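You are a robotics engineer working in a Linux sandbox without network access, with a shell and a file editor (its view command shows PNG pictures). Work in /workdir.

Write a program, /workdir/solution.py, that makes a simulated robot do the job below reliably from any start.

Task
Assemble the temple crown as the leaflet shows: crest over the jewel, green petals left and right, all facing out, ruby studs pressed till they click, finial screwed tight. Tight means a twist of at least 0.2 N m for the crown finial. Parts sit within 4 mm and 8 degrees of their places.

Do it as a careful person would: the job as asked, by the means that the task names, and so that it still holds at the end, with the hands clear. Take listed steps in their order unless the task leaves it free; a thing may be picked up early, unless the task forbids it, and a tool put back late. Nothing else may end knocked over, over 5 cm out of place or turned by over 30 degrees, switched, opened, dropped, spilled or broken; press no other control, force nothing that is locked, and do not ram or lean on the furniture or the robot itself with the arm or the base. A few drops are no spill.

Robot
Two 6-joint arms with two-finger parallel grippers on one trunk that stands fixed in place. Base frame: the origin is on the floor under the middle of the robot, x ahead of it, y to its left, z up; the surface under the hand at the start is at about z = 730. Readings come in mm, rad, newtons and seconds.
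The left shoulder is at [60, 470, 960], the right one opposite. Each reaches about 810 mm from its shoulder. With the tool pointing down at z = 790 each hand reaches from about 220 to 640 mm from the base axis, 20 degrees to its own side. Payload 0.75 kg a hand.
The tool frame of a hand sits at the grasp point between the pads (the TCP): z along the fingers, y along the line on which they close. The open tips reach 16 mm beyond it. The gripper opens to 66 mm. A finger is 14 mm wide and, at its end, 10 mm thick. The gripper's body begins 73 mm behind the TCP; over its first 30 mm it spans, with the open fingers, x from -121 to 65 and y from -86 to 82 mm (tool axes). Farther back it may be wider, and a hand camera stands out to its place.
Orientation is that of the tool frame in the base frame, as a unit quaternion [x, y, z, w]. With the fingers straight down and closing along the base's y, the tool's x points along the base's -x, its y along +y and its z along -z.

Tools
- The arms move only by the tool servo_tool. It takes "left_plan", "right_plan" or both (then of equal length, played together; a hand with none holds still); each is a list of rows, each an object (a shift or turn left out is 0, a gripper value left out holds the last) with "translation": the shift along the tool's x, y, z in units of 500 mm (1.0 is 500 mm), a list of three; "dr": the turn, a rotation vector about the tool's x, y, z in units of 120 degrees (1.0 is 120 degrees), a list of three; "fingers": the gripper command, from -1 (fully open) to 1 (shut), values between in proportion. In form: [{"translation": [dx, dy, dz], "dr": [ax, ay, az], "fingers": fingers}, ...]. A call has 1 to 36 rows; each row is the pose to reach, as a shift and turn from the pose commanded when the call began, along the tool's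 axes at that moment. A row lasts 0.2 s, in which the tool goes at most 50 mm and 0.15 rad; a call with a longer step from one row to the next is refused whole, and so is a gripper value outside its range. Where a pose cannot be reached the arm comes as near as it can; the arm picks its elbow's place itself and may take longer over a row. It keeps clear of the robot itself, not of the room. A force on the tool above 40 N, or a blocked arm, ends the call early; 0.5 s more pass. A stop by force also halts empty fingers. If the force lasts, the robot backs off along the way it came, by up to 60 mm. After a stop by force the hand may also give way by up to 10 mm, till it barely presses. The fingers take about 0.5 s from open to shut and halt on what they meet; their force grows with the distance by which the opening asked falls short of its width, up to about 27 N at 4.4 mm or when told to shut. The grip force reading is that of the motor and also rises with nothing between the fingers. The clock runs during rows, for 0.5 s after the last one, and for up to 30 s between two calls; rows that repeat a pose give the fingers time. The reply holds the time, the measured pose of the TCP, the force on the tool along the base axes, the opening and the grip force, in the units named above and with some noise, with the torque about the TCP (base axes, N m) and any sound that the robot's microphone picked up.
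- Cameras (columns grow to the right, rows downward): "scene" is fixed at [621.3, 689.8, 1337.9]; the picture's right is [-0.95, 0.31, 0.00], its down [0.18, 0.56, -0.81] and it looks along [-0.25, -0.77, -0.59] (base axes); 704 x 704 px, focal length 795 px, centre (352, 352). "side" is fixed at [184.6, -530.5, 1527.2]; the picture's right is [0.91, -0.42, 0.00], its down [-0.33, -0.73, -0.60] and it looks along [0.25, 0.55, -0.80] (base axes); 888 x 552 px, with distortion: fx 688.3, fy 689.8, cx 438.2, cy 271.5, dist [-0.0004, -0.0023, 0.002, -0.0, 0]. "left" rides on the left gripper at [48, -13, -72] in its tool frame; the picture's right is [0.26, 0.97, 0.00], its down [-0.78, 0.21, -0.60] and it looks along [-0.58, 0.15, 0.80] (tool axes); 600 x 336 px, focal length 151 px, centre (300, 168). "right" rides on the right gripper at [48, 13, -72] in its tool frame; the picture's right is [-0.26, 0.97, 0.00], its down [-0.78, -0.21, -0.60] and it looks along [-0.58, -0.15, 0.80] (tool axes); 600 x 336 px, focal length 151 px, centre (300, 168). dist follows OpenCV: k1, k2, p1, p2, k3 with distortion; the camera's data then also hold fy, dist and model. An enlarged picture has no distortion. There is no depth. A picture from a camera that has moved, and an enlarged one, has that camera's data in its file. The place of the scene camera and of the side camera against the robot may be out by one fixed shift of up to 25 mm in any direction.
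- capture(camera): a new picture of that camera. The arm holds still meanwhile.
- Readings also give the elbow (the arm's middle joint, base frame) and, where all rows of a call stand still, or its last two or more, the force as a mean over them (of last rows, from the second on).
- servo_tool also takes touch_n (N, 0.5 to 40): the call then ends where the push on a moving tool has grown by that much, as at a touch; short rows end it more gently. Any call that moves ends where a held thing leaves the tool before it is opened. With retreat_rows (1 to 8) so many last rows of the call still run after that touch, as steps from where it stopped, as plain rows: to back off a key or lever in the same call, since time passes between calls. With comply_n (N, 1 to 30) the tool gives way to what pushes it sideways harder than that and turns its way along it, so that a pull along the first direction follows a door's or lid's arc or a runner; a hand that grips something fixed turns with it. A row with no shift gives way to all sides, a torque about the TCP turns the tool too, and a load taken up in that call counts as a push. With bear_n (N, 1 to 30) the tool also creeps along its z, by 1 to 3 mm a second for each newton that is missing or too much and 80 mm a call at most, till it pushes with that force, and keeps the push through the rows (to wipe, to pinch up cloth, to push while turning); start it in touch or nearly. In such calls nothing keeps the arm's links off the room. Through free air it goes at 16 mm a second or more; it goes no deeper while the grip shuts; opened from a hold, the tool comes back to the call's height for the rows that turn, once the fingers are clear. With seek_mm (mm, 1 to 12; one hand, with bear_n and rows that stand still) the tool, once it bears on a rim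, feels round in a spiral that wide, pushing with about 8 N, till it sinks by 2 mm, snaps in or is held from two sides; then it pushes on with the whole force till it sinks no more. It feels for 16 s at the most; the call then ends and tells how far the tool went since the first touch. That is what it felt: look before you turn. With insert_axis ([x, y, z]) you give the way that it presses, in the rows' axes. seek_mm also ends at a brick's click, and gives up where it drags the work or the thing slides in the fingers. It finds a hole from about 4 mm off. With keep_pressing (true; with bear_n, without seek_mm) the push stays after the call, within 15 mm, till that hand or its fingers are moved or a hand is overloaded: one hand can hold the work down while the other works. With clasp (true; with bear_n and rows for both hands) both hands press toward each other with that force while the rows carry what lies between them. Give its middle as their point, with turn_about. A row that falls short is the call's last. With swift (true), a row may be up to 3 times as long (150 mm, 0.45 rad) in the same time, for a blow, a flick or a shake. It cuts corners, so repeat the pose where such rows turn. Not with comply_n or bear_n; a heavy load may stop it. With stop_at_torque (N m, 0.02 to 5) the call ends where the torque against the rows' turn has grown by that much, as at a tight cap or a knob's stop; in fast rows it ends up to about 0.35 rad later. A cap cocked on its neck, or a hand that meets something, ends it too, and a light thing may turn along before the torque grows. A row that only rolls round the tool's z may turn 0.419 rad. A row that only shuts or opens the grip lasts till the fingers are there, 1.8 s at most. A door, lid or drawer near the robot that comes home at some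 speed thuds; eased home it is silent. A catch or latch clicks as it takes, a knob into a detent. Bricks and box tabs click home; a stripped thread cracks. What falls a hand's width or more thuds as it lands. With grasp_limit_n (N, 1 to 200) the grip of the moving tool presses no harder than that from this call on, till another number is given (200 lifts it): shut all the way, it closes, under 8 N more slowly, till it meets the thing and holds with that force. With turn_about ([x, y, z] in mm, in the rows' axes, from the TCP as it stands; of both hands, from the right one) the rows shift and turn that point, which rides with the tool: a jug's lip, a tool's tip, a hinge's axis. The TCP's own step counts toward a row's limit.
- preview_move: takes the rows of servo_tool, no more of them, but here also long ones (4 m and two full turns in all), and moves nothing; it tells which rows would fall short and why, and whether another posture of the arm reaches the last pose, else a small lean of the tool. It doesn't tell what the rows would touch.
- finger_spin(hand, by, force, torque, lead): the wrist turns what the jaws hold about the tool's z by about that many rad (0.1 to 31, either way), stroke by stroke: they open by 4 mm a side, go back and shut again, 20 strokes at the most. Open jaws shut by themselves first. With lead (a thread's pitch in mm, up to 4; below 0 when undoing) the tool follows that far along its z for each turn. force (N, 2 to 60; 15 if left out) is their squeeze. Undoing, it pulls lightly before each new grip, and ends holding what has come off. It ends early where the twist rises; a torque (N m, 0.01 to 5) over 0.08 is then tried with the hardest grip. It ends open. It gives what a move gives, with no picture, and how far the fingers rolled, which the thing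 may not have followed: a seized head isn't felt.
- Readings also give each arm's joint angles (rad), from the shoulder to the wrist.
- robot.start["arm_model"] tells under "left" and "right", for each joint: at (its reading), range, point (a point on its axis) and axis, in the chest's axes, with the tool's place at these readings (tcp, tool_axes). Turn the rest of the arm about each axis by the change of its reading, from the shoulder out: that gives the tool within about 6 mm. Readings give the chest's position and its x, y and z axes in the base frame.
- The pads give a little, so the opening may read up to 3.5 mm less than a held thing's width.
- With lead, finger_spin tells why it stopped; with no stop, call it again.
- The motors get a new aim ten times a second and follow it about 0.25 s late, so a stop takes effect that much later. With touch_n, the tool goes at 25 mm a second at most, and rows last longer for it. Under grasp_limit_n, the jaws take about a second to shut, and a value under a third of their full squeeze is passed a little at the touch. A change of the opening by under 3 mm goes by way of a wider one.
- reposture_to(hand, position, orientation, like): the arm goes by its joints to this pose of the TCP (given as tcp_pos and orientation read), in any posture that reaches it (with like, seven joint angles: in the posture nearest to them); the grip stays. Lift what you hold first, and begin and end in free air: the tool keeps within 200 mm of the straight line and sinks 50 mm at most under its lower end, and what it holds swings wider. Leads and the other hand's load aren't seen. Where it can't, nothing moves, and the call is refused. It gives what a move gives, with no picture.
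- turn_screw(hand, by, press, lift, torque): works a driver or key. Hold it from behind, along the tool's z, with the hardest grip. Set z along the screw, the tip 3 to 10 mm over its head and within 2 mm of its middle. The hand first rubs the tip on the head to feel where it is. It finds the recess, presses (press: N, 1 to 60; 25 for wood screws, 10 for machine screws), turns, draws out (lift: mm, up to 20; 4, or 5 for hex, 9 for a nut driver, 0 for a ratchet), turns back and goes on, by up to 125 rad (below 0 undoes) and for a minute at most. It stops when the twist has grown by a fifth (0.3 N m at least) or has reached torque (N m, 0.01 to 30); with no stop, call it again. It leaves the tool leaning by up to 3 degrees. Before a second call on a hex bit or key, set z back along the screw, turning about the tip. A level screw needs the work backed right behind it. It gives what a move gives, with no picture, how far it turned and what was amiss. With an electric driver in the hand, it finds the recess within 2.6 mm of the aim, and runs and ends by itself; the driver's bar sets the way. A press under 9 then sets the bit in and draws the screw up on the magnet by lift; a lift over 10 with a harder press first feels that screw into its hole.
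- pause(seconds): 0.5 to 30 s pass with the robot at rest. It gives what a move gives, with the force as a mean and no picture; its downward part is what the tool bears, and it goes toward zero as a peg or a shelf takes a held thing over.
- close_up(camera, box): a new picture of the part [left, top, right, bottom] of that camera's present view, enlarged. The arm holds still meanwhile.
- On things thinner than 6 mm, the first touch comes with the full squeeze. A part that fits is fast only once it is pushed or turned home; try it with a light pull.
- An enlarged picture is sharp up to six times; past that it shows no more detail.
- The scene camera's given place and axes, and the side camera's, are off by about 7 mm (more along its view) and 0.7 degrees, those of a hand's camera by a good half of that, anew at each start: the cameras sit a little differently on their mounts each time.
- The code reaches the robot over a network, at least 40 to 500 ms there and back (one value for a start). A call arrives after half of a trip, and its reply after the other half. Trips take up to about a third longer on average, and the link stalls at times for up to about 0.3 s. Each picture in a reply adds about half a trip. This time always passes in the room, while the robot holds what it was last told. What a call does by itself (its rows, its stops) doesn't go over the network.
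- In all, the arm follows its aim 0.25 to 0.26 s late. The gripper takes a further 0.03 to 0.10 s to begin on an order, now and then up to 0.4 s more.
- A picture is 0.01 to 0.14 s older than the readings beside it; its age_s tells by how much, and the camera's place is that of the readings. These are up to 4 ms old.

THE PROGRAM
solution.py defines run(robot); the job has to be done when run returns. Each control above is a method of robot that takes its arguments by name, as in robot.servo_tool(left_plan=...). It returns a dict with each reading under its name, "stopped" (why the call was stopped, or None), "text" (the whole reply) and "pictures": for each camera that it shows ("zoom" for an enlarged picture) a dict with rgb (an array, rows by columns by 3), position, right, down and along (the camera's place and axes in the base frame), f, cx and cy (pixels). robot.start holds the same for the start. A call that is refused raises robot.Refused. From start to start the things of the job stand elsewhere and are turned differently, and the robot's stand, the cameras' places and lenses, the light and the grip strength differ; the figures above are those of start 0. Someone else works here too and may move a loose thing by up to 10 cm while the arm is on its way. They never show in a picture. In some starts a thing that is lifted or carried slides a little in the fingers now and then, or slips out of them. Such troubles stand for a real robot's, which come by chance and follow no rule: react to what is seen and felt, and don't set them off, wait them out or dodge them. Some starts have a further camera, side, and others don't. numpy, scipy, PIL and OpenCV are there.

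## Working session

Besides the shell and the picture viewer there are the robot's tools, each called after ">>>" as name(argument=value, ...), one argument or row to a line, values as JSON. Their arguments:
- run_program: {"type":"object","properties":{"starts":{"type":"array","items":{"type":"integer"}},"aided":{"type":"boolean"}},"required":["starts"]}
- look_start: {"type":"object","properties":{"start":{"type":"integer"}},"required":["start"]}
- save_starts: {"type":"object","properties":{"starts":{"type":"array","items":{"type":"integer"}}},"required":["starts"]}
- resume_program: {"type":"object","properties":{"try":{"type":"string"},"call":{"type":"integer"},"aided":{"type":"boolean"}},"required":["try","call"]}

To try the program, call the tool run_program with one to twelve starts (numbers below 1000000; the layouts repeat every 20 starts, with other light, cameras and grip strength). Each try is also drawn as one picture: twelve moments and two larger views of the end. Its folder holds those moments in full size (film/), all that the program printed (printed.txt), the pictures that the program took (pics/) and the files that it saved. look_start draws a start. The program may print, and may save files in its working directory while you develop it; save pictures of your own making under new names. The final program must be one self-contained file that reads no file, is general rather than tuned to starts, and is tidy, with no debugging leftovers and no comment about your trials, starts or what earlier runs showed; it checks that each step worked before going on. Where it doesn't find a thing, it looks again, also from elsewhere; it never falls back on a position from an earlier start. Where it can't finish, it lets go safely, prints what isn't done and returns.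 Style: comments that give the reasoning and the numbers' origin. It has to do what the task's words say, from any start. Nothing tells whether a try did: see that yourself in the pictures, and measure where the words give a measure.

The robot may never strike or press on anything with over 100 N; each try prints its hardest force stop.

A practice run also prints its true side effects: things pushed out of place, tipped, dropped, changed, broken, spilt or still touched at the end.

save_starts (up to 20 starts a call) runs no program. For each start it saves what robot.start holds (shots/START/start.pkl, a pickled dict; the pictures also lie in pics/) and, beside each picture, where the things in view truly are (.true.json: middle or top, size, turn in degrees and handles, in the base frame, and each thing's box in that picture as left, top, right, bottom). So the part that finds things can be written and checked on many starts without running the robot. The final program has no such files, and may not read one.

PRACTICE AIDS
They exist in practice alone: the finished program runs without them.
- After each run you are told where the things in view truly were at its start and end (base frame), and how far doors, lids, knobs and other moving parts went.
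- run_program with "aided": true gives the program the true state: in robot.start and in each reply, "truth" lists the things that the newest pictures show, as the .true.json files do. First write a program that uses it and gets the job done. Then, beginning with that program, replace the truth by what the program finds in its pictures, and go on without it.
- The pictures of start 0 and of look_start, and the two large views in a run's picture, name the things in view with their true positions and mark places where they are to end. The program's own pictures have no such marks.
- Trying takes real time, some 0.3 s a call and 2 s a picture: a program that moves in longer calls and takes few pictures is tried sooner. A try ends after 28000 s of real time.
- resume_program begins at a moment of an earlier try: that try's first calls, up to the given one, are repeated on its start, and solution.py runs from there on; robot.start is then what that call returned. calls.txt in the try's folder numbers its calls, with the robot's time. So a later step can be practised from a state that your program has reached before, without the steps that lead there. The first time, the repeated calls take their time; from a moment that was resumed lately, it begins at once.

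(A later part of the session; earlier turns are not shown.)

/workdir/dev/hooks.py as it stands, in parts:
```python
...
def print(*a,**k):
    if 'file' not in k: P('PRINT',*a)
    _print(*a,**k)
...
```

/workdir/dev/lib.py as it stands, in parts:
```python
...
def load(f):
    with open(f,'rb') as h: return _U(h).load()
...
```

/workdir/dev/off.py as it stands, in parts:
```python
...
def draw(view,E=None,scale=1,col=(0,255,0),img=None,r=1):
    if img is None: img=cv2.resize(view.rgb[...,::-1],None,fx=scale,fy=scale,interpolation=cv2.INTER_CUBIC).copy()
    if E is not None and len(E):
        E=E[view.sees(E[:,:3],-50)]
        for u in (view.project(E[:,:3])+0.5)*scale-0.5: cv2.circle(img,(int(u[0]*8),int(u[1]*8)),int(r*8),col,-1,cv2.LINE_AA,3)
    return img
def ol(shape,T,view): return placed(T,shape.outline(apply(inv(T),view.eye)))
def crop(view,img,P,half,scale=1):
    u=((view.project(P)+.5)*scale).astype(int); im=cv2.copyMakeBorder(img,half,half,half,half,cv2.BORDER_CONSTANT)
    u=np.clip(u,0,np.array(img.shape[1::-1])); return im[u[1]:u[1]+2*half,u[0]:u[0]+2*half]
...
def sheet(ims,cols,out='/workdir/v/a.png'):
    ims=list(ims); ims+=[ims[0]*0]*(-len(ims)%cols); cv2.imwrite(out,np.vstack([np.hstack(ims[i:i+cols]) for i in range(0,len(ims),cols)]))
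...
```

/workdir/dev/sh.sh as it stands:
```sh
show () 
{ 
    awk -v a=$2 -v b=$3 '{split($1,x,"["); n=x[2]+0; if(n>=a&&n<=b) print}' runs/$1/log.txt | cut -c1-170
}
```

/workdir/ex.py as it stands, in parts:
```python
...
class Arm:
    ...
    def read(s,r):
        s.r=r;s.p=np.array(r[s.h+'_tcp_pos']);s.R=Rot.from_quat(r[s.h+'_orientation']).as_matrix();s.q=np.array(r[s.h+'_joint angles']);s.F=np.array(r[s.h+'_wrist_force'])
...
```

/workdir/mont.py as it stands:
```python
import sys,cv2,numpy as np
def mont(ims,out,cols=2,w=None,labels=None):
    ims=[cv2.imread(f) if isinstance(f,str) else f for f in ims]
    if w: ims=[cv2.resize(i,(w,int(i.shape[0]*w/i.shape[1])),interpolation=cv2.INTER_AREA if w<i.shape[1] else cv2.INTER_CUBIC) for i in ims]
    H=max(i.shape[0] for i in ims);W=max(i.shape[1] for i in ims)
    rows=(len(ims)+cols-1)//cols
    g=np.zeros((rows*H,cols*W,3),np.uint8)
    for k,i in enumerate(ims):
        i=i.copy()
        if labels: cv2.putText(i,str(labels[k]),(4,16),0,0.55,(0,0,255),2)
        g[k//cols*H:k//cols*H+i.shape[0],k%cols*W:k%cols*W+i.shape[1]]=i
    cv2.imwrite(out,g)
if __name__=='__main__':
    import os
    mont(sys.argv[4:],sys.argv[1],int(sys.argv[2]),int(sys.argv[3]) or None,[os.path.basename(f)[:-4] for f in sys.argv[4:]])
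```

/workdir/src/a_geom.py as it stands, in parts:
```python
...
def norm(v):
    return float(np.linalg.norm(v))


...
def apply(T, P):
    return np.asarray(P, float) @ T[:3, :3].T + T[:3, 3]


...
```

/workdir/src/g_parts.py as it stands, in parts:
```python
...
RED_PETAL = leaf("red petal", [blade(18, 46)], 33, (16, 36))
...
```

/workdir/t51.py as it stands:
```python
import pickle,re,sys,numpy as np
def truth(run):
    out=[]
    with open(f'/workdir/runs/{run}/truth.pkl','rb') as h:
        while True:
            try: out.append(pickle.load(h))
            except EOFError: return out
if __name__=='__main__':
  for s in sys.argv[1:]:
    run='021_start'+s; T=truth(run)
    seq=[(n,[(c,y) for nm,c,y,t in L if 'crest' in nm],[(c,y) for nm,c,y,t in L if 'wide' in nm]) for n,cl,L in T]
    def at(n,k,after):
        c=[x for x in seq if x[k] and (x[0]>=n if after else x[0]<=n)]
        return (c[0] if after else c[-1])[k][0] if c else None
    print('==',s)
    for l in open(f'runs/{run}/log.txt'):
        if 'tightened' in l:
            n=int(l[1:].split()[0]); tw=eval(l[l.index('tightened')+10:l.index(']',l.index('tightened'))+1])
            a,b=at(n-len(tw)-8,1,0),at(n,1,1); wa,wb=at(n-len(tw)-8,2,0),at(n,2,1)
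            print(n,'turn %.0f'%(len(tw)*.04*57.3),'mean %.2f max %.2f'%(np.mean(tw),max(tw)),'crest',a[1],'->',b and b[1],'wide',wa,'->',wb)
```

```bash
cd /workdir; cat src/j_finder.py src/k_survey.py
```

```text
# ---------------------------------------------------------------------------------------------
# Measuring things whose places are roughly known
# ---------------------------------------------------------------------------------------------

# Of an outline in the right place 0.7 to 0.95 lies on edges, and of one in a wrong place under 0.45.
# The crown's many edges hide one another: it gives from 0.47 where it is, and up to 0.33 elsewhere.
GOOD_FIT, SOME_FIT, CROWN_FIT = 0.6, 0.48, 0.38
# The fingers centre and square what they hold; it can slide, and swing about their closing line.
IN_HAND = belief([2, 0.6, 2], [1.5, 4, 1.5])
ON_THE_MAT = belief([3, 3, 0.1], [0.05, 0.05, 3])
ON_THE_SPINDLE = belief([0.6, 0.6, 0.2], [0.1, 0.1, 4])


def grid(x, y, step):
    """Points on the level 0, in rows along y."""
    return np.stack(np.meshgrid(np.arange(*x, step), np.arange(*y, step), [0.0], indexing="ij"), -1)[:, :, 0]


def around(T, mm, degrees, step):
    """Poses on a level with T, shifted and turned about the upright by up to so much."""
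    turns = pose(T[:3, 3], rz(np.arange(-degrees, degrees + 0.1, step) * DEG) @ T[:3, :3])
    return shifted(turns, grid((-mm, mm + 0.1), (-mm, mm + 0.1), step).reshape(-1, 1, 3)).reshape(-1, 4, 4)


def at_rest(T):
    """Information for a part that rests at about this pose: on level ground its height and tilt are known."""
    level = abs(T[2, 2]) > np.cos(2 * DEG)
    return belief([4, 4, 0.3], [0.3, 0.3, 8]) if level else belief([4, 4, 2], 6)


def joint_outline(things):
    """The outline of things that move as one, in the frame of the first."""
    seats = [inv(things[0].T) @ thing.T for thing in things]
    known = {}

    def outline(eye):
        key = (eye / (0.03 * norm(eye))).round().tobytes()  # it hardly changes within two degrees
        if key not in known:
            parts = []
            for thing, seat in zip(things, seats):
                E = placed(seat, thing.shape.outline(apply(inv(seat), eye)))
                for other, other_seat in zip(things, seats):
                    if other is not thing:
                        E = E[~other.shape.hides(other_seat, eye, E[:, :3])]
                parts.append(E)
            known[key] = np.vstack(parts)
        return known[key]

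    return outline


class Finder(Room):
    def with_riders(self, carrier):
        return [carrier] + [thing for thing in self.things if not thing.lost and thing.rides_on(carrier)]

    def crown(self):
        return self.with_riders(self.base)

    def seek(self, things, views, poses, step, prior, tries=2):
        """The best of these poses for things that move as one; of two that look alike, the nearer."""
        way = np.linalg.norm(gap(things[0].T, poses) * [1, 1, 1, 20, 20, 20], axis=1)
        edges = Edges(views, things[0].middle, step, things)
        return edges.locate(joint_outline(things), poses, prior, tries, 0.03 * way / max(way.max(), 1))

    def measure_crown(self, views):
        """Follows the base, which slides on the mat, and the wide tier, which turns on the spindle."""
        fit = self.seek(self.crown(), views, around(self.base.T, 10, 10, 2.0), 2.0, lambda T: ON_THE_MAT, 1)
        if fit.sought < 60:
            return
        if fit.share < CROWN_FIT:
            self.base.lost = True
            raise Trouble("the base isn't where it was")
        self.base.move(fit.T)
        for tier in [thing for thing in self.crown() if thing.kind is WIDE_TIER]:
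            fit = self.seek(self.with_riders(tier), views, around(tier.T, 0, 28, 2.0), 1.2, lambda T: ON_THE_SPINDLE, 1)
            if fit.sought > 60 and fit.share > CROWN_FIT:
                tier.move(fit.T)

    def measure_in_hand(self, arm, thing, views):
        """Finds how the thing sits in the fingers, also after it has swung or slid in them."""
        pads = arm.tool @ pose(TIP - 4 * Z)
        slips = pose(box(range(-10, 11, 2), [0], range(-6, 15, 2))[:, None], ry(np.arange(-48, 49, 4) * DEG))
        poses = pads @ slips.reshape(-1, 4, 4) @ inv(pads) @ thing.T
        fit, slipped = (self.seek([thing], views, these, 2.0, lambda T: belief_for(T, IN_HAND, pads), tries)
                        for these, tries in ((thing.T[None], 1), (poses, 3)))
        if slipped.hits > 1.15 * fit.hits:  # among so many poses, one fits a little better by chance
            fit = slipped
        if fit.sought > 20 and fit.share > SOME_FIT:
            thing.move(fit.T)

    def seen_in_place(self, thing, views, enough=SOME_FIT):
        """Whether the views show a plugged-in thing in its place; None if that place is out of sight."""
        if thing.kind is STUD:
            # Its gold hardly stands out on a wooden rack.  The log of red over green is up to 0.5 on
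            # wood and metal, and from 0.63 on a ruby, but for the facets that glint.
            P = apply(thing.T, RUBY)
            reds = np.concatenate([view.tints(P[None])[0, view.shows(P, [thing]), 0] for view in views])
            if len(reds) > 3 and np.percentile(reds, 70) > 0.57:
                return True
        fit = verdict(views, thing.shape.outline, thing.T, [thing])
        self.noted_verdict(thing, fit, views)
        return fit.share > enough if fit.sought > 20 else None

    def is_there(self, thing, views):
        if thing.rides_on(self.base):
            self.measure_crown(views)
        return self.seen_in_place(thing, views)

    def confirm(self, arm, thing):
        """Looks whether the thing is there, before taking it.  One that is plugged in is where its place
        is, so only the others are measured: a leaf that shows its edge gives a worse pose than its rack."""
        view = self.look_close(arm, thing.middle, 1.5 * thing.shape.radius + (40 if thing.rides_on(self.base) else 15))
        self.note([view], thing)
        if thing.rides_on(self.base):
            self.measure_crown([view])
        if thing.place.depth:
            there = self.seen_in_place(thing, [view], 0.36)
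        else:
            if isinstance(thing.place.on, Arm):
                poses = np.vstack([around(shifted(thing.T, z * Z), 6, 0, 2.0) for z in range(-10, 5, 2)])
                fit = self.seek([thing], [view], poses, 2.0, lambda T: belief(3, 4))
            else:
                poses = around(thing.T, 10, 0 if len(thing.kind.turns) == 36 and abs(thing.T[2, 2]) > 0.5 else 10, 2.0)
                fit = self.seek([thing], [view], poses, 2.0, lambda T: belief([3, 3, 0.5], [1, 1, 3]))
            there = fit.share > SOME_FIT if fit.sought > 20 else None
            if there:
                thing.move(fit.T)
        if not there and there is not None:  # where the fingers hide it, they will tell
            thing.lost = not isinstance(thing.place.on, Arm)
            raise Trouble(f"the {thing.kind.name} isn't where it should be")
# ---------------------------------------------------------------------------------------------
# Finding things whose places aren't known
# ---------------------------------------------------------------------------------------------

GROUND_STEP = 2.5
GROUND = grid((MAT[0] - 4, MAT[1] + 24), (-400, 600), GROUND_STEP)  # from the table's edges to the leaflet
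BEYOND_MAT = np.maximum(np.maximum(MAT[0] - GROUND[..., 0], GROUND[..., 0] - MAT[1]), np.abs(GROUND[..., 1]) - MAT[3])
GROUND[BEYOND_MAT > 6] += TABLE * Z
# A part may lean on the tray's edge, or on a rack.
TILTS = np.array([np.eye(3)] + [rot(heading(yaw * DEG) * tilt * DEG) for yaw in range(0, 360, 45) for tilt in range(8, 41, 8)])


def strangeness(view):
    """For each point of the ground, how deep (mm) it lies in a patch that hasn't the ground's colour."""
    shown, tints = view.shows(GROUND.reshape(-1, 3)).reshape(BEYOND_MAT.shape), view.tints(GROUND)
    strange = np.zeros(shown.shape, bool)
    # Gold and silver differ from the wood's tint by 0.4 and more, and from the mat's by 0.6.
    for ground, enough in ((shown & (BEYOND_MAT < -2), 0.35), (shown & (BEYOND_MAT > 2), 0.25)):
        if ground.any():
            strange |= ground & (np.linalg.norm(tints - np.median(tints[ground], axis=0), axis=-1) > enough)
    return GROUND_STEP * cv2.distanceTransform(strange.astype(np.uint8), cv2.DIST_L2, 3)


def resting_poses(kind, relief, spots, highest):
    """How a part can rest with its middle over these spots: tilted so that the middle comes lowest."""
    points = kind.shape.points - kind.shape.points.mean(0)
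    corners = points[ConvexHull(points).vertices]
    corners, poses = corners[::len(corners) // 120 + 1], []
    for R in kind.stances:
        T = pose(spots, R)
        rise = relief.rise(T, corners, [0])[0]
        foot = -(corners @ R[2]).min()
        uneven = rise - foot > relief.under(T, corners).min(1) + 1
        if uneven.any() and abs(R[2, 2]) > 0.9:
            tilted = pose(spots[uneven, None], TILTS @ R)
            rises = relief.rise(tilted.reshape(-1, 4, 4), corners, [0])[0].reshape(-1, len(TILTS))
            T[uneven], rise[uneven] = tilted[np.arange(len(rises)), rises.argmin(1)], rises.min(1)
        poses.append(shifted(T, np.outer(rise, Z))[rise < foot + highest])
    return np.vstack(poses) @ pose(-kind.shape.points.mean(0))


def paint(kind, T, views):
    """The colour of the face of a part at the pose T: "red", "green", or None if it is plain or out of sight."""
    P = apply(T, FACES[kind])
    for view in views:
        if unit(view.eye - P[0]) @ T[:3, 0] < -0.3 and view.sees(P).all():
            # The log of red over green is 0 to 0.5 on silver and gold, over 1 on red and under -0.7 on green.
            red = np.median(view.tints(P[None])[0, :, 0])
            if not -0.5 < red < 0.8:
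                return "red" if red > 0 else "green"


class Surveyor(Finder):
    def take_stock(self):
        """Notes what stands in the racks, tells the petals apart, and finds which way each face looks."""
        leaves = [Thing(RED_PETAL, place) for place in PETAL_RACKS] + [Thing(CREST, CREST_RACK)]
        self.things += leaves + [Thing(HALO, HALO_STAND)] + [Thing(STUD, place) for place in STUD_RACKS]
        unread = leaves + [self.base]
        for _ in range(25):
            at = unread[0].middle * [1, 1, 0] + 35 * Z
            arm = self.nearer_arm(at)
            self.look_from_above(arm, at, 250, (35, 65))
            view = self.look_close(arm, at, 110)
            for thing in list(unread):
                for turn in pose(R=rz(np.arange(0, 360, 45 if thing is self.base else 180) * DEG)):
                    shown = view.shows(apply(thing.T @ turn, FACES[thing.kind]), [thing]).all()
                    colour = shown and paint(thing.kind, thing.T @ turn, [view])
                    if colour and thing in unread:
                        unread.remove(thing)
                        thing.place = thing.place.turned(turn)
                        if thing.kind is RED_PETAL and colour == "green":
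                            thing.kind = GREEN_PETAL
            if not unread:
                self.things += [Thing(kind, None) for kind in (WIDE_TIER,) + BEADS + (FINIAL,)]
                return
        raise Trouble(f"the face of the {unread[0].kind.name} isn't to be seen")

    def missing(self):
        return [thing for thing in self.things if thing.lost]

    def identify(self, views, spot, reach=45):
        """Tells which of the missing things, if any, lies near this spot, and notes its pose."""
        relief, edges, found = self.relief(), Edges(views, spot + 15 * Z, 3.0), []
        spots = spot * [1, 1, 0] + grid((-reach, reach + 1), (-reach, reach + 1), 3.0).reshape(-1, 3)
        for thing in {thing.kind: thing for thing in self.missing()}.values():
            poses = resting_poses(thing.kind, relief, spots, spot[2] + 45)
            upright = poses[:, 2, 2] > 0.5
            found += [(edges.locate(thing.shape.outline, these, at_rest), thing)
                      for these in (poses[upright], poses[~upright]) if len(these)]
        self.note_found(views, spot, found)
        fit, thing = max(found, key=lambda pair: (pair[0].share - 0.3) * np.sqrt(pair[0].hits))
        if fit.share > GOOD_FIT and fit.hits > 60:
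            thing.place, thing.lost = Place(None, fit.T), False
            if thing.kind in FACES:  # a leaf's outline is the same on both sides; the plain one is its back
                front = thing.place.turned(HALF_TURN) if fit.T[2, 0] > 0 else thing.place
                thing.place = front if paint(thing.kind, front.T, views) else front.turned(HALF_TURN)
            return thing

    def survey(self):
        """Looks over the table from above, and closely at each strange patch, until nothing is missing."""
        if self.base.lost:
            self.find_base()
        for thing in self.missing():
            self.look_again(thing)
        for turn, y in enumerate((290, 30, -250) * 4):
            if turn % 6 == 3 and any(thing.place for thing in self.missing()):  # it may have dropped onto the crown
                top = self.base.T[:3, 3] + 45 * Z
                self.identify(self.views_around(top, 90), top, 66)
            if not self.missing():
                return
            at = np.array([60.0, y, 0])
            arm = self.nearer_arm(at)
            self.look_from_above(arm, at, 330, (0, 25))
            overview = self.look(arm, at, 1.5)
            fresh = np.linalg.norm(GROUND - at, axis=-1) < 260
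            for _ in range(8):
                depth = strangeness(overview) * fresh
                self.note_overview(overview, depth)
                if not self.missing() or depth.max() < 4.5:
                    break
                spot = GROUND[np.unravel_index(depth.argmax(), depth.shape)]
                thing = self.identify(self.views_around(spot + 15 * Z, 70), spot)
                if thing:
                    overview.solids.append((thing, thing.shape, thing.T))
                fresh &= np.linalg.norm(GROUND - spot, axis=-1) > (10 if thing else 25)
        if self.missing():
            raise Trouble(f"the {self.missing()[0].kind.name} is nowhere to be seen")

    def find_base(self):
        """Looks for the base up to 10 cm from where it was."""
        base = self.base
        views = self.views_around(base.T[:3, 3] + 40 * Z, 190, self.crown())
        fit = self.seek(self.crown(), views, around(base.T, 112, 20, 4.0), 4.0, lambda T: ON_THE_MAT)
        if fit.share < SOME_FIT:
            raise Trouble("the base is nowhere to be seen")
        base.move(fit.T)
        base.lost = False

    def look_again(self, thing):
        """Looks from other sides for a thing in the rack or on the crown where it was, or may have dropped."""
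        for place in [place for place in [thing.place] + thing.haunts if place and place.depth]:
            thing.place = place
            thing.lost = not self.is_there(thing, self.views_around(thing.middle, thing.shape.radius + 35, [thing]))
            if not thing.lost:
                return

    def inspect(self, arm, thing):
        """Checks that a thing which was just put down is in its place."""
        views = [self.look_close(arm, thing.middle, thing.shape.radius + 35)]
        if not self.is_there(thing, views + self.watchers(thing.middle, thing.shape.radius + 35, [thing])):
            self.look_again(thing)
        if thing.lost:
            raise Trouble(f"the {thing.kind.name} hasn't stayed in its place")

    def views_around(self, at, radius, but=()):
        """Close-ups of a region from the hand camera, upright and slanting, and from the fixed cameras."""
        arm, views = self.nearer_arm(at), []
        for slant in ((0, 30), (35, 60)):
            self.look_from_above(arm, at, 220, slant)
            views.append(self.look_close(arm, at, radius))
        return views + self.watchers(at, radius, but)
```

```bash
cd /workdir; source dev/sh.sh; show 021_start38 196 275 | cut -c1-150
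```

```text
[197 386]   descend [ 1.2 -1.2 26.7] -> [-0.4  0.2 15.7] in 4 turn [0.2 0.1 0. ]
[202 390]   sink to 11 True [ 1.3  0.6 10.7] in 5 F [1.8, 0.2, 3.9]
[203 391]   sink to 1 True [ 1.1  0.8 -0.6] in 1 F [0.8, -0.3, 8.9]
[204 392]    press 3 [ 1.1  0.8 -0.6] F [4.2, 4.7, 6.8] w 2.8
[206 394]   grip 11.8 w 12.0 f 0.0 moved [ 0.3  0.3 -1.5]
[209 398]   fit base 1 v 597 0.83 [ 0.2  0.5 -0.1] [-0.  -0.  -0.2]
[209 398]   verdict red petal 90 0.81
[209 398] DONE red petal truth [([306.0, -39.0, 796.0], -134.0, 0)] model [305.  -39.3 796. ] base [0.4 0.3] 0.7 cpu 98
[209 398] checkpoint 209 
[209 398] == red petal [  20. -150.   20.] -> [ 37.5 -35.9  35.9] R 1.4 lean -23
[212 406]   verdict red petal 150 0.86
[215 408]   verdict red petal 162 0.94
[219 412]   descend [-1.8 -0.8 25.7] -> [-0.7 -0.4 -0.1] in 4 turn [0.4 0.1 0.3]
[220 413]   grip 0 w 2.8 f 33.0 moved [ 0.5  0.1 -0.2]
[227 424]   fit base 1 v 200 0.85 [-0. -0. -0.] [-0.   0.  -0.9]
[227 424]   fit red petal 1 v 50 0.79 [ 1.8 -0.7 -0.6] [-1.6 -2.5 -1. ]
[227 424]   fit red petal 1 v 69 0.93 [-1.2 -5.1  5.6] [-18.   11.2  -4.6]
[228 426] PRINT Trouble with the red petal: the red petal sits askew in the fingers.
[234 433]   fit red petal 1 v 59 0.77 [-1.9  0.  -0.7] [1.2 3.2 1.9]
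[234 433]   fit red petal 1 v 62 0.75 [ -2.1   4.5 -11. ] [17.   3.7  0.6]
[239 438]   descend [-3.2  1.1 29.4] -> [ 0.5 -0.6 18.2] in 5 turn [-0.1 -0.1 -0.3]
[239 438]   sink to 11 False [ 0.5 -0.6 18.2] in 0 F [-0.3, -1.0, 7.0]
[240 439]    nudge 5 [ 0.5 -0.9 18. ] F [2.2, -0.5, 12.1] w 2.8
[246 445]   descend [ 0.5 -0.7 30. ] -> [-0.8 -0.9 18.2] in 4 turn [-0.6  0.8  0.4]
[247 446]   sink to 11 False [-0.5 -0.9 17.9] in 1 F [2.6, -0.7, 10.6]
[248 447]    nudge 5 [-0.5 -1.2 17.8] F [1.9, -1.3, 12.5] w 2.8
[257 455]   fit red petal 1 v 60 0.76 [-0.1  0.3 -0.2] [1.1 0.1 0.4]
[257 455]   fit red petal 1 v 55 0.72 [ 0.1  0.7 -4.1] [-1.6  0.   1. ]
[262 460]   descend [-1.8  1.5 30. ] -> [-0.3 -0.6 17.6] in 5 turn [ 0.9 -0.1 -0.1]
[263 461]   sink to 11 False [ 0.4 -0.7 17.8] in 1 F [-1.6, -1.1, 7.6]
[264 462]    nudge 5 [ 0.6 -0.9 17.7] F [0.8, -0.8, 8.8] w 2.8
[270 467]   descend [ 5.9  1.9 33. ] -> [ 0.4  0.1 18.1] in 4 turn [-0.1 -0.1  0. ]
[271 468]   sink to 11 False [ 0.4 -0.2 17.9] in 1 F [0.3, -0.8, 6.2]
[272 469]    nudge 5 [ 0.6 -0.4 17.8] F [1.8, -0.5, 10.9] w 2.8
```

```bash
cd /workdir; rm -f v/a.png; ls runs/021_start38 | grep -E "p02[0-9]+" | head -20 | tr '\n' ' '; cat > t52.py <<'E'
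exec(open('/workdir/dev/off.py').read())
from t51 import truth as tru
T=tru('021_start38')
for n,c,L in T:
    if 215<n<260: print(n,[(x[1],x[2],x[3]) for x in L if 'red petal' in x[0] and x[1][2]>797 or 'red petal' in x[0] and x[3]])
ims=[]
for f in ['p0227_redpetal','p0234_redpetal','p0257_redpetal']:
    views,things=load(f'/workdir/runs/021_start38/{f}.pkl')
    T=things[0][1]; print(len(views),T[:3,3],T[:3,2])
    for v in views[:3]:
        m=apply(T,15*Z); k=560/2/(50*v.f/norm(m-v.eye))
        img=draw(v,ol(RED_PETAL.shape,T,v),k); ims.append(crop(v,img,m,280,k).copy())
sheet(ims,3)
E
python3 t52.py
```

```text
p0209_redpetal.pkl p0212_redpetal.pkl p0215_redpetal.pkl p0227_redpetal.pkl p0234_redpetal.pkl p0257_redpetal.pkl 216 []
217 []
218 []
219 []
220 []
221 [([363.0, -227.0, 807.0], -90.0, 0)]
222 [([361.0, -227.0, 843.0], -90.0, 0)]
223 [([377.0, -111.0, 842.0], 47.0, 1)]
224 [([377.0, -111.0, 842.0], 47.0, 1)]
225 [([378.0, -113.0, 830.0], 47.0, 1)]
226 [([379.0, -113.0, 828.0], 47.0, 0)]
227 [([379.0, -113.0, 828.0], 47.0, 0)]
228 [([380.0, -111.0, 837.0], 47.0, 0)]
229 [([360.0, -294.0, 844.0], 96.0, 21)]
230 [([360.0, -294.0, 844.0], 96.0, 21)]
231 [([360.0, -295.0, 819.0], 96.0, 21)]
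232 [([360.0, -294.0, 812.0], 96.0, 21)]
233 [([359.0, -294.0, 805.0], 96.0, 21)]
234 [([359.0, -294.0, 805.0], 96.0, 21)]
235 [([360.0, -295.0, 798.0], 94.0, 19)]
236 [([362.0, -294.0, 795.0], 93.0, 19)]
237 [([361.0, -295.0, 795.0], 93.0, 19)]
238 [([361.0, -295.0, 795.0], 93.0, 19)]
239 [([362.0, -295.0, 795.0], 93.0, 19)]
240 [([362.0, -295.0, 794.0], 94.0, 19)]
241 [([362.0, -295.0, 794.0], 94.0, 19)]
242 [([361.0, -295.0, 806.0], 94.0, 19)]
243 [([363.0, -293.0, 800.0], 94.0, 20)]
244 [([360.0, -295.0, 795.0], 94.0, 19)]
245 [([361.0, -295.0, 794.0], 94.0, 19)]
246 [([361.0, -295.0, 795.0], 94.0, 19)]
247 [([361.0, -295.0, 794.0], 94.0, 19)]
248 [([361.0, -295.0, 794.0], 94.0, 19)]
249 [([361.0, -295.0, 794.0], 94.0, 19)]
250 [([359.0, -296.0, 805.0], 94.0, 19)]
251 [([359.0, -295.0, 839.0], 94.0, 19)]
252 [([359.0, -296.0, 836.0], 94.0, 19)]
253 [([359.0, -296.0, 836.0], 94.0, 19)]
254 [([360.0, -295.0, 819.0], 93.0, 19)]
255 [([361.0, -294.0, 811.0], 94.0, 19)]
256 [([361.0, -294.0, 806.0], 94.0, 20)]
257 [([361.0, -294.0, 806.0], 94.0, 20)]
258 [([361.0, -296.0, 798.0], 93.0, 19)]
259 [([362.0, -295.0, 794.0], 93.0, 19)]
1 [ 36.9 -37.5  68. ] [0. 0. 1.]
1 [  19.5 -219.3   50.1] [-0. -0.  1.]
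1 [  20.1 -219.1   50.2] [-0. -0.  1.]
```

View /workdir/v/a.png

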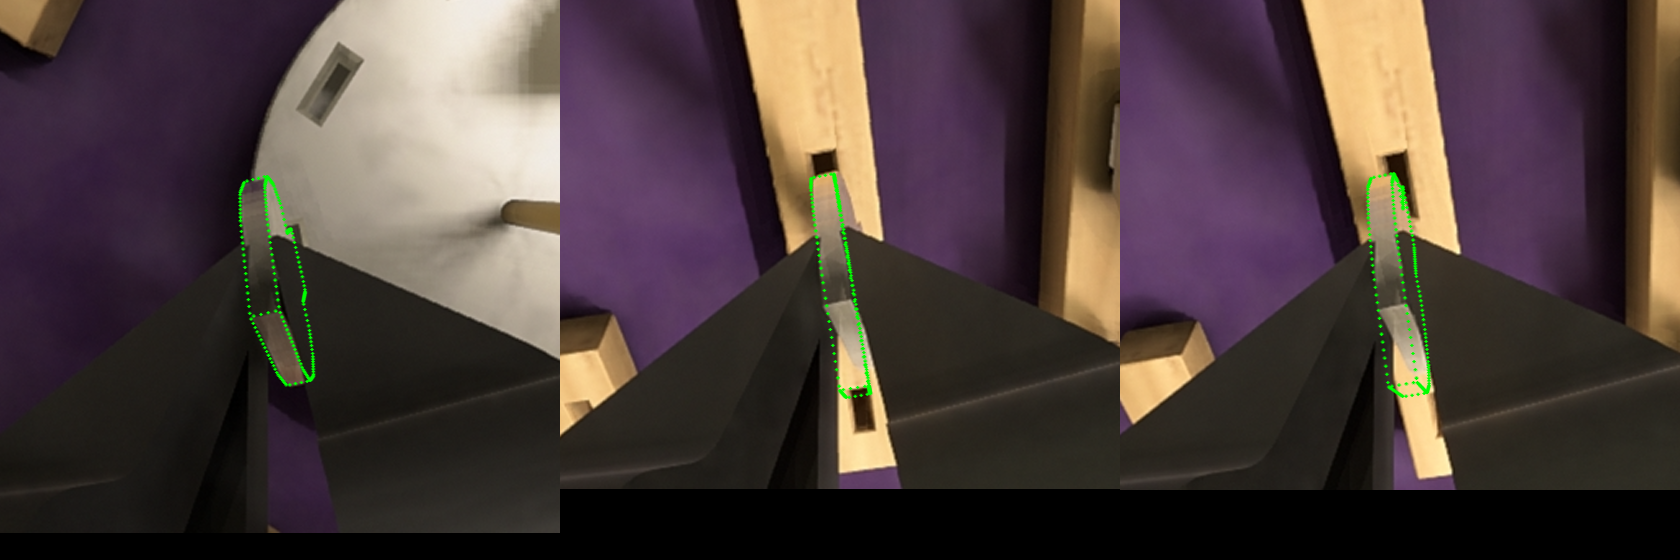

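```bash
cd /workdir; source dev/sh.sh; show 021_start24 462 500 | cut -c1-130; echo; show 021_start24 722 742 | cut -c1-130; echo; show 021_start37 622 720 | grep -v -E "verdict|checkpoint" | cut -c1-130
```

```text
[462 781]   fit base 1 v 414 0.6 [0.2 0.1 0.1] [-0.  -0.   0.6]
[462 781]   fit wide tier 1 v 125 0.67 [ 0.3 -0.1  0.1] [-0.1 -0.1 -0.3]
[462 781]   fit ruby stud 1 v 56 0.7 [-0.1 -2.  -0.5] [-10.4   1.3  -0. ]
[462 781]   fit ruby stud 1 v 32 0.29 [ -3.7 -13.4 -11.7] [-44.1   9.   -0.2]
[470 791]   fit base 2 v 1006 0.58 [-0.2 -0.2 -0.1] [-0.1 -0.  -0.3]
[470 791]   fit wide tier 2 v 185 0.64 [-0.2  0.2  0.1] [ -0.   -0.  -29.2]
[470 791]   fit ruby stud 2 v 44 0.55 [-0.2  0.4  0.4] [-0.9 -0.4 -0. ]
[470 791]   fit ruby stud 2 v 22 0.27 [ 3.1 -9.3 11.3] [-44.5  -9.5   0.6]
[478 804]   fit base 2 v 1064 0.59 [-0.2  0.2  0.5] [ 0.   0.1 -0.2]
[478 804]   fit wide tier 2 v 234 0.71 [-0.2  0.1  0.2] [ 0.1  0.1 29.1]
[478 804]   fit ruby stud 2 v 74 0.67 [0.5 0.4 1. ] [-3.   0.2  0.3]
[478 804]   fit ruby stud 2 v 44 0.34 [-1.8 -2.9  0.6] [-45.5  25.4   0.3]
[480 812] PRINT Trouble with the ruby stud: the ruby stud sits askew in the fingers.
[486 820]   fit ruby stud 1 v 62 0.75 [-0.4  0.1  0. ] [0.5 1.8 0.1]
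[486 820]   fit ruby stud 1 v 62 0.75 [-0.7  0.3  0.4] [0.5 1.6 0.1]
[490 824]   descend [-1.2  1.2 19.2] -> [-0.4  0.5  6.8] in 4 turn [-0.1  1.2  0.2]
[494 828]   sink to 3 True [0.6 0.  1. ] in 4 F [0.3, -1.2, 3.6]
[494 828]   sink to 1 True [0.6 0.  1. ] in 0 F [0.3, -1.2, 3.6]
[495 829]    press 3 [-0.3  1.1  1.5] F [-5.1, 4.3, 4.1] w 10.9
[497 830]   sink to 1 False [0.7 0.1 1.5] in 2 F [0.1, -0.4, 8.0]
[498 832]    press 6 [0.7 0.  1.5] F [-0.3, -0.2, 9.8] w 10.9
[500 834]   grip 19.9 w 20.1 f 0.1 moved [ 0.2 -0.2  1.9]

[729 1163]   descend [-0.9 -0.2 15.2] -> [0.1 0.  0.8] in 3 turn [-0.1 -0.6  0.1]
[730 1164]   grip 0 w 11.2 f 32.2 moved [ 0.2  0.2 -0.3]
[739 1175]   fit base 2 v 2033 0.61 [-0.  -0.  -0.2] [-0.  -0.   0.1]
[739 1175]   fit wide tier 2 v 1163 0.66 [-0.1 -0.   0. ] [ 0.   0.1 -0.2]
[739 1175]   fit ruby stud 2 v 89 0.73 [0.2 0.6 0.9] [-6.4  5.4  0.2]
[739 1175]   fit ruby stud 2 v 89 0.73 [0.2 0.6 0.9] [-6.4  5.4  0.2]
[740 1186] PRINT Trouble with the ruby stud: the ruby stud sits askew in the fingers.

[627 1001]   descend [-0.  -0.5 14.7] -> [-0.6  0.4 -1.5] in 5 turn [0.5 0.4 0.1]
[628 1002]   grip 0 w 11.1 f 32.3 moved [ 0.1  0.3 -0.2]
[636 1013]   fit base 1 v 648 0.63 [0.6 0.1 0.2] [ 0.  -0.  -0.3]
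[636 1013]   fit wide tier 1 v 350 0.66 [0.2 0.2 0.3] [ 0.  -0.   0.6]
[636 1013]   fit ruby stud 1 v 52 0.53 [-0.6  2.8  0.3] [ 3.6  0.3 -0.1]
[636 1013]   fit ruby stud 1 v 55 0.45 [-1.1  4.  -1.8] [26.2 -0.2 -0.4]
[639 1021] PRINT Trouble with the ruby stud: something is in the way of the left hand.
[646 1031]   fit ruby stud 1 v 38 0.4 [ 1.8 -0.7 -0.5] [-1.8 -4.5 -0.1]
[646 1031]   fit ruby stud 1 v 59 0.75 [ 4.1 -0.9  0.4] [ -8.  -25.   -0.4]
[648 1035] PRINT Trouble with the ruby stud: the ruby stud sits askew in the fingers.
[655 1042]   fit ruby stud 2 v 71 0.9 [ 0.  -0.  -0.4] [1.3 3.1 0.1]
[655 1042]   fit ruby stud 2 v 46 0.42 [  9.   -6.3 -11.3] [-25.5 -42.    0.8]
[657 1046]   descend [-0.2  0.7 22. ] -> [0.7 1.9 6.6] in 2 turn [0.2 0.8 0.1]
[661 1050]   sink to 3 False [ 1.8 -1.6  6. ] in 4 F [0.2, 0.3, 6.3]
[662 1051]    nudge 5 [-1.1  1.   0.6] F [-2.5, 0.7, 5.7] w 11.1
[662 1051]   sink to 1 True [-1.1  1.   0.6] in 0 F [-2.5, 0.7, 5.7]
[663 1052]    press 3 [-1.   1.   0.6] F [-3.0, 2.6, 8.0] w 11.1
[665 1054]   grip 20.1 w 20.0 f 0.1 moved [0.2 0.  0.1]
[667 1058] == ruby stud [130.  50.  12.] -> [-0.6 32.7 74.5] L 2.8 lean 30
[677 1067]   descend [-1.4  0.8 15. ] -> [-0.3  0.   0.7] in 3 turn [-0.3  0.3 -0.1]
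[678 1069]   grip 0 w 11.1 f 33.2 moved [ 0.3  0.1 -0.5]
[686 1079]   fit base 1 v 537 0.58 [-0.2 -0.1  0.2] [-0.   0.  -0.1]
[686 1079]   fit wide tier 1 v 326 0.76 [ 0.3 -0.4 -0. ] [-0.  -0.  -0.2]
[686 1079]   fit ruby stud 1 v 59 0.82 [ 0.1 -1.5  0.6] [-4.  -0.   0.1]
[686 1079]   fit ruby stud 1 v 66 0.49 [-0.2  3.4  0.4] [-43.4   7.6  -0.6]
[691 1088]   descend [ 0.6 -1.8 22.7] -> [-0.1 -0.4  9. ] in 5 turn [ 0.9 -0.6  0. ]
[694 1090]   sink to 3 True [-1.4  0.5  1. ] in 3 F [-1.4, 1.0, 2.9]
[694 1090]   sink to 1 True [-1.4  0.5  1. ] in 0 F [-1.4, 1.0, 2.9]
[695 1091]    !! servo_tool None ['heard: snap']
[695 1091]    press 3 [-1.2  0.7 -0.1] F [0.1, 1.0, 8.0] w 11.1
[697 1094]   grip 20.1 w 19.8 f 0.0 moved [-0.2  0.2  0. ]
[702 1098]   fit base 2 v 1627 0.54 [-0.5  0.6 -0.3] [-0.  -0.   0.1]
[702 1098]   fit wide tier 2 v 912 0.69 [-0.2  0.2 -0. ] [-0.   0.   0.9]
[702 1098] DONE ruby stud truth [([390.0, 7.0, 822.0], -143.0, 0)] model [390.4   7.1 822.4] base [-0.2  0.2] -0.0 cpu 256
[702 1098] == round tier [136.8 202.2  -0.3] -> [-0.4  0.1 91.1] L 0.3 lean 23
[705 1109]   fit round tier 1 v 199 0.9 [-0.4  1.1  0.3] [ 0.4 -0.6 -0.2]
[709 1114]   fit round tier 1 v 193 0.88 [ 0.6 -0.1  0. ] [ 0.  -1.  -0.8]
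[713 1118]   descend [-1.1 -0.2 25.3] -> [ 0.  -0.5  0.3] in 4 turn [-0.7  0.3  0. ]
[714 1120]   grip 0 w 52.6 f 33.0 moved [ 1.2  0.7 -0.1]
[717 1124]    !! servo_tool stopped in row 4 (left hand): the held thing left the tool; the commanded pose is now the measured one
[717 1124] PRINT Trouble with the round tier: the round tier has slipped out of the fingers.
```

```bash
cd /workdir; cat src/i_room.py src/h_plan.py
```

```text
# ---------------------------------------------------------------------------------------------
# The room as the program knows it: cameras, arms and things, and moves through the free air
# ---------------------------------------------------------------------------------------------

# Someone may put a loose part down anywhere, so the hands travel over the highest of them.
ANYTHING_LOOSE = Shape([box((-200, 260), (-450, 550), (TABLE, 45))], spacing=100)


class Room:
    def __init__(self, robot):
        self.robot, self.rng = robot, np.random.default_rng(0)
        scene, fit = find_tray(View(robot.start["pictures"]["scene"]))
        if fit.share < 0.25:
            raise Trouble("the tray isn't in sight")
        seen = scene.told @ inv(scene.T)
        tray = pose([seen[0, 3], seen[1, 3], MAT_HEIGHT], rz(rotvec(seen[:3, :3])[2]))
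        self.furniture, self.last_relief = furniture(tray), (None, None)
        self.arms = [Arm(robot, side, tray) for side in ("left", "right")]
        self.base = Thing(BASE, Place(None, pose()))
        self.things = [self.base]
        self.offering = None  # the arm that holds a thing up for the other to take
        self.cameras = {"scene": scene}
        if "side" in robot.start["pictures"]:
            side = View(robot.start["pictures"]["side"])
            self.cameras["side"] = side.at(inv(tray) @ side.told)
        self.rests = {arm: self.resting_place(arm) for arm in self.arms}

    def other(self, arm):
        return self.arms[arm is self.arms[0]]

    def nearer_arm(self, at):
        return min(self.arms, key=lambda arm: norm(arm.root[:3, 3] - at))

    def held_by(self, arm):
        return [thing for thing in self.things if not thing.lost and thing.place.on is arm]

    def relief(self, *but, more=()):
        """The heights of the furniture, of the things but those and the held ones, and of more solids."""
        solids = [(thing.shape, thing.T) for thing in self.things
                  if thing not in but and not thing.lost and not isinstance(thing.place.on, Arm)] + list(more)
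        key = b"".join(T.tobytes() for _, T in solids)
        if key != self.last_relief[0]:
            self.last_relief = key, Relief(solids, self.furniture)
        return self.last_relief[1]

    def parked(self, arm):
        return np.abs(arm.goal - self.rests[arm]).max() < 0.1

    # --- moves ---

    def passage(self, arm, opening=None):
        loads = [apply(thing.place.seat, thing.shape.points[::3]) for thing in self.held_by(arm)]
        more = [(ANYTHING_LOOSE, pose())]
        more += [(thing.shape, thing.T) for thing in self.things if thing.lost and thing.place and thing.place.depth]
        if self.offering is self.other(arm):
            more += [solid[1:] for solid in self.offering.solids(self.offering.q, self.offering.width)]
            more += [(thing.shape, thing.T) for thing in self.held_by(self.offering)]
        return Passage(arm, self.relief(more=more), max(arm.width, opening or 0), loads)

    def clear_height(self, arm, T, least, opening=None):
        """The height over the pose T from which the hand can travel, or as near to it as the arm reaches."""
        heights = np.linspace(0, max(self.passage(arm, opening).headroom(T), least), 30)
        room = slack(arm.joints_for(shifted(T, np.outer(heights, Z))))
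        return heights[np.cumprod(room >= min(room[0], 0) - 0.02).sum() - 1]

    def rise(self, arm, least=0.0):
        arm.lift(self.clear_height(arm, arm.tool, least))

    def travel(self, arm, q, opening=None):
        """Takes the hand over all that stands about, to these joint angles."""
        if arm.adrift:
            arm.anchor()
        if not arm.swing(self.passage(arm, opening).route(arm.goal, q), opening=opening):
            raise Trouble(f"the {arm.side} arm was stopped on its way")

    def hover(self, arm, T, least, opening=None):
        """Brings the hand over the pose T, the other arm having made way."""
        if self.offering is not self.other(arm):
            self.park(self.other(arm))
        self.travel(arm, arm.joints_for(shifted(T, self.clear_height(arm, T, least, opening) * Z)), opening)

    def resting_place(self, arm):
        """Joint angles off to the arm's side at which it hides least of the tray from the fixed cameras."""
        outward = 1 if arm.side == "left" else -1
        spots = np.vstack([box(range(-100, 240, 60), range(-300, 480, 60), [20]),
                           box(range(-60, 61, 30), range(-60, 61, 30), (40, 100, 160))])

        def hidden(q):
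            return sum(np.any([shape.hides(T, view.eye, spots) for _, shape, T in arm.solids(q, 66)], 0).sum()
                       for view in self.cameras.values()) + 20 * abs(q[0])

        rests = np.array([[outward * waist, shoulder, elbow, 0, 1.4, 0] for waist in (-0.1, 0.1, 0.5, 0.9, 1.3)
                          for shoulder, elbow in ((-0.45, 1.8), (0.1, 1.35))])
        return min(rests[self.passage(arm).grade(rests) == len(Passage.ASIDE)], key=hidden)

    def park(self, arm):
        if not self.parked(arm):
            self.travel(arm, self.rests[arm])

    # --- pictures ---

    def solids(self, seer=None):
        solids = [(thing, thing.shape, thing.T) for thing in self.things if not thing.lost]
        solids += [(TRAY, shape, pose()) for shape in RACK_SHAPES + [SLAB]]
        for arm in self.arms:
            solids += arm.solids(arm.q, arm.width)[:2 if arm is seer else None]  # its own body is behind it
        return solids

    def look(self, arm, at=None, zoom=1):
        view = arm.picture(at, zoom)
        view.solids = self.solids(arm)
        return view

    def look_close(self, arm, at, radius):
        """The hand camera's picture of all within this radius of a point."""
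        distance = norm(at - (arm.tool @ arm.lens)[:3, 3])
        return self.look(arm, at, np.clip(arm.whole.size[1] / 2 * distance / radius / arm.whole.f, 1, 6))

    def watch(self, name, at=None, radius=None):
        """A fixed camera's picture, of all within a radius of a point if these are given."""
        whole = self.cameras[name]
        half = middle = whole.size / 2
        if at is not None:
            half = half * np.clip(radius * whole.f / norm(at - whole.eye) / half.min(), 1 / 6, 1)
            middle = np.clip(whole.project(at), half, whole.size - half)
        reply = self.robot.close_up(camera=name, box=np.r_[middle - half, middle + half].tolist())
        view = View(reply["pictures"]["zoom"], whole.T)
        view.solids = self.solids()
        return view

    def watchers(self, at, radius, but=()):
        """Close-ups from those fixed cameras that have a free view of some of this region."""
        spots = at + radius * box(*[(-0.4, 0.4)] * 3)
        names = []
        for name, whole in self.cameras.items():
            whole.solids = self.solids()
            if whole.shows(spots, but).sum() >= 3:
                names.append(name)
        return [self.watch(name, at, radius) for name in names]

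    # --- calibration ---

    def calibrate(self):
        """Each arm looks at the tray from several sides; the fixed cameras' places are set right, too."""
        for arm, aside in zip(self.arms, ([60, 200, 10], [60, -130, 20])):
            for attempt in range(12):
                done = len(arm.sightings)
                at = np.array(aside if attempt % 2 else [30, 0, 30], float)
                self.look_from_above(arm, at, 300, lowest=SPINDLE_TOP + 65)
                # The readings are up to 6 degrees off at first, and good to a degree after three views.
                doubt = np.arange(-12, 13, 2) if done < 1 else np.arange(-6, 7, 2) if done < 3 else [0]
                whole = self.look(arm)
                cameras = [turned(whole.T, DEG * np.array(w), arm.tool[:3, 3]) for w in itertools.product(doubt, repeat=3)]
                found, _ = search_tray(whole, np.array(cameras), True)
                views = [found, self.look(arm, at, 2.5).at(found.T)]
                fit = fit_outline(views, lambda eye: tray_outline(eye, True), pose(), [4, 3, 2, 2], belief(30, 10), [self.base, TRAY])
                if fit.share > 0.5 and fit.hits > 120:
                    arm.learn(found.at(inv(fit.T) @ found.T), fit.information)
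                if len(arm.sightings) == 5:
                    break
            else:
                raise Trouble(f"the {arm.side} hand's camera doesn't make out the tray")
        self.park(self.arms[1])
        for name, whole in list(self.cameras.items()):
            cameras = np.array([shifted(whole.T, d) for d in box(*[range(-40, 41, 5)] * 2, [-20, 0, 20])])
            found, _ = search_tray(self.watch(name), cameras, True)
            self.cameras[name] = whole.at(found.T)
            views = [found, self.watch(name, np.array([60.0, -60, 20]), 170)]
            fit = fit_outline(views, lambda eye: tray_outline(eye, True), pose(), [4, 3, 2, 2], belief(30, 10), [self.base, TRAY])
            self.cameras[name] = whole.at(inv(fit.T) @ found.T)
            if fit.share < 0.5 or fit.hits < 120:
                del self.cameras[name]

    def look_from_above(self, arm, at, distance, slant=(0, 60), lowest=0.0):
        """Takes the hand camera to a random place with a free view of a point: so far from it, and
        between these angles from the upright.  The hand stays if it has no such place."""
        self.park(self.other(arm))
        passage, solids = self.passage(arm, 66), [solid for solid in self.solids() if solid[0] is not arm]
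        toward = np.arctan2(*(at - arm.root[:3, 3])[1::-1])
        for _ in range(2000):
            yaw, lean, roll = self.rng.uniform([-60, -45, -150], [60, 15, 150]) * DEG
            R = rz(toward + yaw) @ ry(lean) @ rz(roll) @ np.diag([-1.0, 1, -1])
            camera = pose(R=R) @ arm.lens
            eye = at - camera[:3, 2] * distance * self.rng.uniform(0.85, 1.15)
            T = pose(eye - camera[:3, 3], R)
            q = arm.joints_for(T)
            if (slant[0] < np.arccos(-camera[2, 2]) / DEG < slant[1] and T[2, 3] > lowest and slack(q) > 0.1
                    and passage.grade(q[None])[0] == len(Passage.ASIDE)
                    and not any(shape.hides(S, eye, between(pose(at), pose(eye), 0.15)[None, :3, 3]) for _, shape, S in solids)):
                return self.travel(arm, q, 66)

    def take_bearings(self, arm, at):
        """Adds a view of the racks and the mat's border from where the hand is to the arm's calibration."""
        view, fit = fit_tray(self.look(arm, at, 1.5), [5, 3, 2, 2], prior=belief(5, 2))
        if fit.share > 0.5 and fit.hits > 30:
            arm.learn(view, fit.information)
# ---------------------------------------------------------------------------------------------
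# Room to move.  Hands come to the work straight from above, so a map of heights tells it all.
# ---------------------------------------------------------------------------------------------

def placed_pieces(shape, T):
    return [(apply(T, corners), planes @ inv(T)) for corners, planes in zip(shape.pieces, shape.planes)]


class Relief:
    """The heights of all that stands about, a pixel to the mm."""

    CORNER, SIZE = np.array([-330, -660]), np.array([800, 1320])

    def __init__(self, solids, ground=None):
        """solids: (shape, pose) of all that stands on another relief or on the table."""
        height = np.full(self.SIZE, TABLE, np.float32) if ground is None else ground.height.copy()
        for corners, planes in (piece for solid in solids for piece in placed_pieces(*solid)):
            low = np.clip(corners.min(0)[:2] - self.CORNER, 0, self.SIZE).astype(int)
            high = np.clip(corners.max(0)[:2] - self.CORNER + 2, 0, self.SIZE).astype(int)
            area = np.s_[low[0]:high[0], low[1]:high[1]]
            xy = np.moveaxis(np.mgrid[area], 0, -1) + self.CORNER
            bottom, top = passage(planes, np.dstack([xy, 0 * xy[..., 0]]), Z)
            height[area] = np.maximum(height[area], np.where(bottom < top, top, TABLE))
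        self.height, self.grown = height, {}

    def widened(self, margin):
        if margin not in self.grown:
            disc = cv2.getStructuringElement(cv2.MORPH_ELLIPSE, (2 * margin + 1,) * 2)
            self.grown[margin] = cv2.dilate(np.ceil(self.height).astype(np.int16), disc).ravel()
        return self.grown[margin]

    def cells(self, T, points):
        """The map's cells under the points at each of the poses T, and the points' heights."""
        P = T[:, :3, :3].astype(np.float32) @ points.T.astype(np.float32) + T[:, :3, 3:].astype(np.float32)
        i, j = (np.clip(P[:, k] - self.CORNER[k] + 0.5, 0, self.SIZE[k] - 1).astype(np.int32) for k in (0, 1))
        return i * self.SIZE[1] + j, P[:, 2]

    def under(self, T, points):
        return self.height.ravel()[self.cells(T, points)[0]]

    def rise(self, T, points, margins):
        """How far the points at each of the poses T must rise to be clear by each sideways margin."""
        cells, heights = self.cells(T, points)
        return np.array([(self.widened(margin)[cells] - heights).max(1) for margin in margins])

    def squeeze(self, T, width):
        """The cost of having the hand at the poses T: 0 with 6 mm around the fingers, inf where it hits."""
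        fingers = self.rise(T, finger_points(width), (1, 2, 3, 4, 6)) < 0
        body = self.rise(T, HAND_BODY.points, (4, 6, 8, 11, 15)) < -6
        return np.array([np.inf, 8, 4, 2, 1, 0])[(fingers & body).sum(0)]


class Passage:
    """Tells where an arm is free to travel, with its fingers so far open and the points of its load."""

    # On its way the arm strays by up to a cm sideways and sags by up to 15 mm.  The narrower
    # margins do only near the ends of a route.
    ASIDE, BELOW = (15, 8, 4, 2), np.array([22, 12, 6, 2])

    def __init__(self, arm, relief, width, loads):
        self.arm, self.relief = arm, relief
        self.points = np.vstack([finger_points(width)[::3], HAND_BODY.points] + loads)

    def headroom(self, T):
        """How far the hand must rise from the pose T to travel freely."""
        return self.relief.rise(T[None], self.points, self.ASIDE[:1])[0, 0] + self.BELOW[0] + 1

    def grade(self, q):
        """How many of the margins hand and forearm keep at these joint angles."""
        rise = np.maximum(self.relief.rise(self.arm.tool_at(q), self.points, self.ASIDE),
                          self.relief.rise(self.arm.links(q)[1], LINK.points, self.ASIDE))
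        return (rise < -self.BELOW[:, None]).sum(0)

    def route(self, start, goal):
        """The joint angles at the corners of a free route, found among random ones near the straight one."""
        ends = np.array([start, goal])
        spots, grades = self.arm.tool_at(ends)[:, :3, 3], self.grade(ends)

        def free(q):
            near = np.linalg.norm(self.arm.tool_at(q)[:, None, :3, 3] - spots, axis=-1) < 50
            return self.grade(q) >= np.where(near, grades, len(self.ASIDE)).min(1)

        def length(step):
            return np.linalg.norm(step * [500, 500, 400, 250, 250, 150], axis=-1)

        rng = np.random.default_rng(0)
        along = np.clip(rng.uniform(-0.3, 1.3, (400, 1)), 0, 1)
        aside = rng.normal(size=(400, 6)) * [0.15, 0.3, 0.3, 0.3, 0.3, 0.2] * rng.uniform(0, 1.3, (400, 1))
        nodes = np.clip(start + along * (goal - start) + aside, LOWEST, HIGHEST)
        nodes = np.vstack([ends, nodes[free(nodes)]])
        cost = length(nodes[:, None] - nodes) + 30
        # Only the legs of the shortest route are checked; a blocked one is struck out.
        for _ in range(1500):
            lengths, before = dijkstra(cost, indices=1, return_predecessors=True)
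            if np.isinf(lengths[0]):
                break
            route = [0]
            while route[-1] != 1:
                route.append(before[route[-1]])
            for i, j in zip(route, route[1:]):
                if not free(np.linspace(nodes[i], nodes[j], int(cost[i, j] / 6))).all():
                    cost[i, j] = cost[j, i] = np.inf
                    break
            else:
                return nodes[route[1:]]
        raise Trouble(f"there is no free way for the {self.arm.side} arm")


def furniture(tray):
    """The mat, the racks, the slanted leaflet beyond them, the corner's walls, and the robot's own platform."""
    pieces = [np.vstack([box((268, 470), (-400, 400), [TABLE]), box((418, 470), (-400, 400), [240])]),
              box((-330, 470), (-660, -640), (TABLE, 900)), box((460, 470), (-660, 660), (TABLE, 900)),
              apply(inv(tray), box((-100, 175), (-700, 700), (700, 808)))]
    return Relief([(shape, pose()) for shape in [Shape(pieces, spacing=100), SLAB] + RACK_SHAPES])


def opening_for(width, spare):
    return np.minimum(width + spare, 66.0)


# How much wider than a part the fingers open to take and to leave it, and how much room they need
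# to put it: it does no harm if they brush something as they open.
TAKING, LEAVING, PUTTING = 14.0, 7.0, 3.5


class Access:
    """The cheapest yaw in which each arm can hold a part by each of its grips at a place.

    cost and turn have a row for each arm and a column for each grip."""

    def __init__(self, arms, relief, kind, place, spare):
        self.place = place
        T = place.T @ kind.turns[None] @ kind.grips[:, None]
        tilt = np.arccos(np.clip(-T[..., 2, 2], -1, 1))
        # The joints need room where the part sits, and where it has come clear.
        lifted = shifted(T, (place.depth + 25) * Z)
        room = np.array([np.minimum(slack(arm.joints_for(T)), slack(arm.joints_for(lifted))) for arm in arms])
        usable = (room > 0) & (tilt < place.lean)
        cost = np.full(tilt.shape, np.inf)
        for width in np.unique(kind.widths):
            these = usable.any(0) & (kind.widths == width)[:, None]
            if these.any():
                cost[these] = relief.squeeze(T[these], opening_for(width, spare))
        cost = cost + (tilt / (45 * DEG)) ** 2 + 3 * ramp(room, 0.3, 0) ** 2 - 0.3 * np.minimum(room, 0.8)
        cost[~usable] = np.inf
        cost[[arm is place.on for arm in arms]] = np.inf
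        self.cost, self.turn = cost.min(-1), cost.argmin(-1)


def best_carry(source, target):
    """The cheapest (cost, arm's index, grip's index) that serves at both places."""
    cost = source.cost + target.cost
    return (cost.min(),) + np.unravel_index(cost.argmin(), cost.shape)
```

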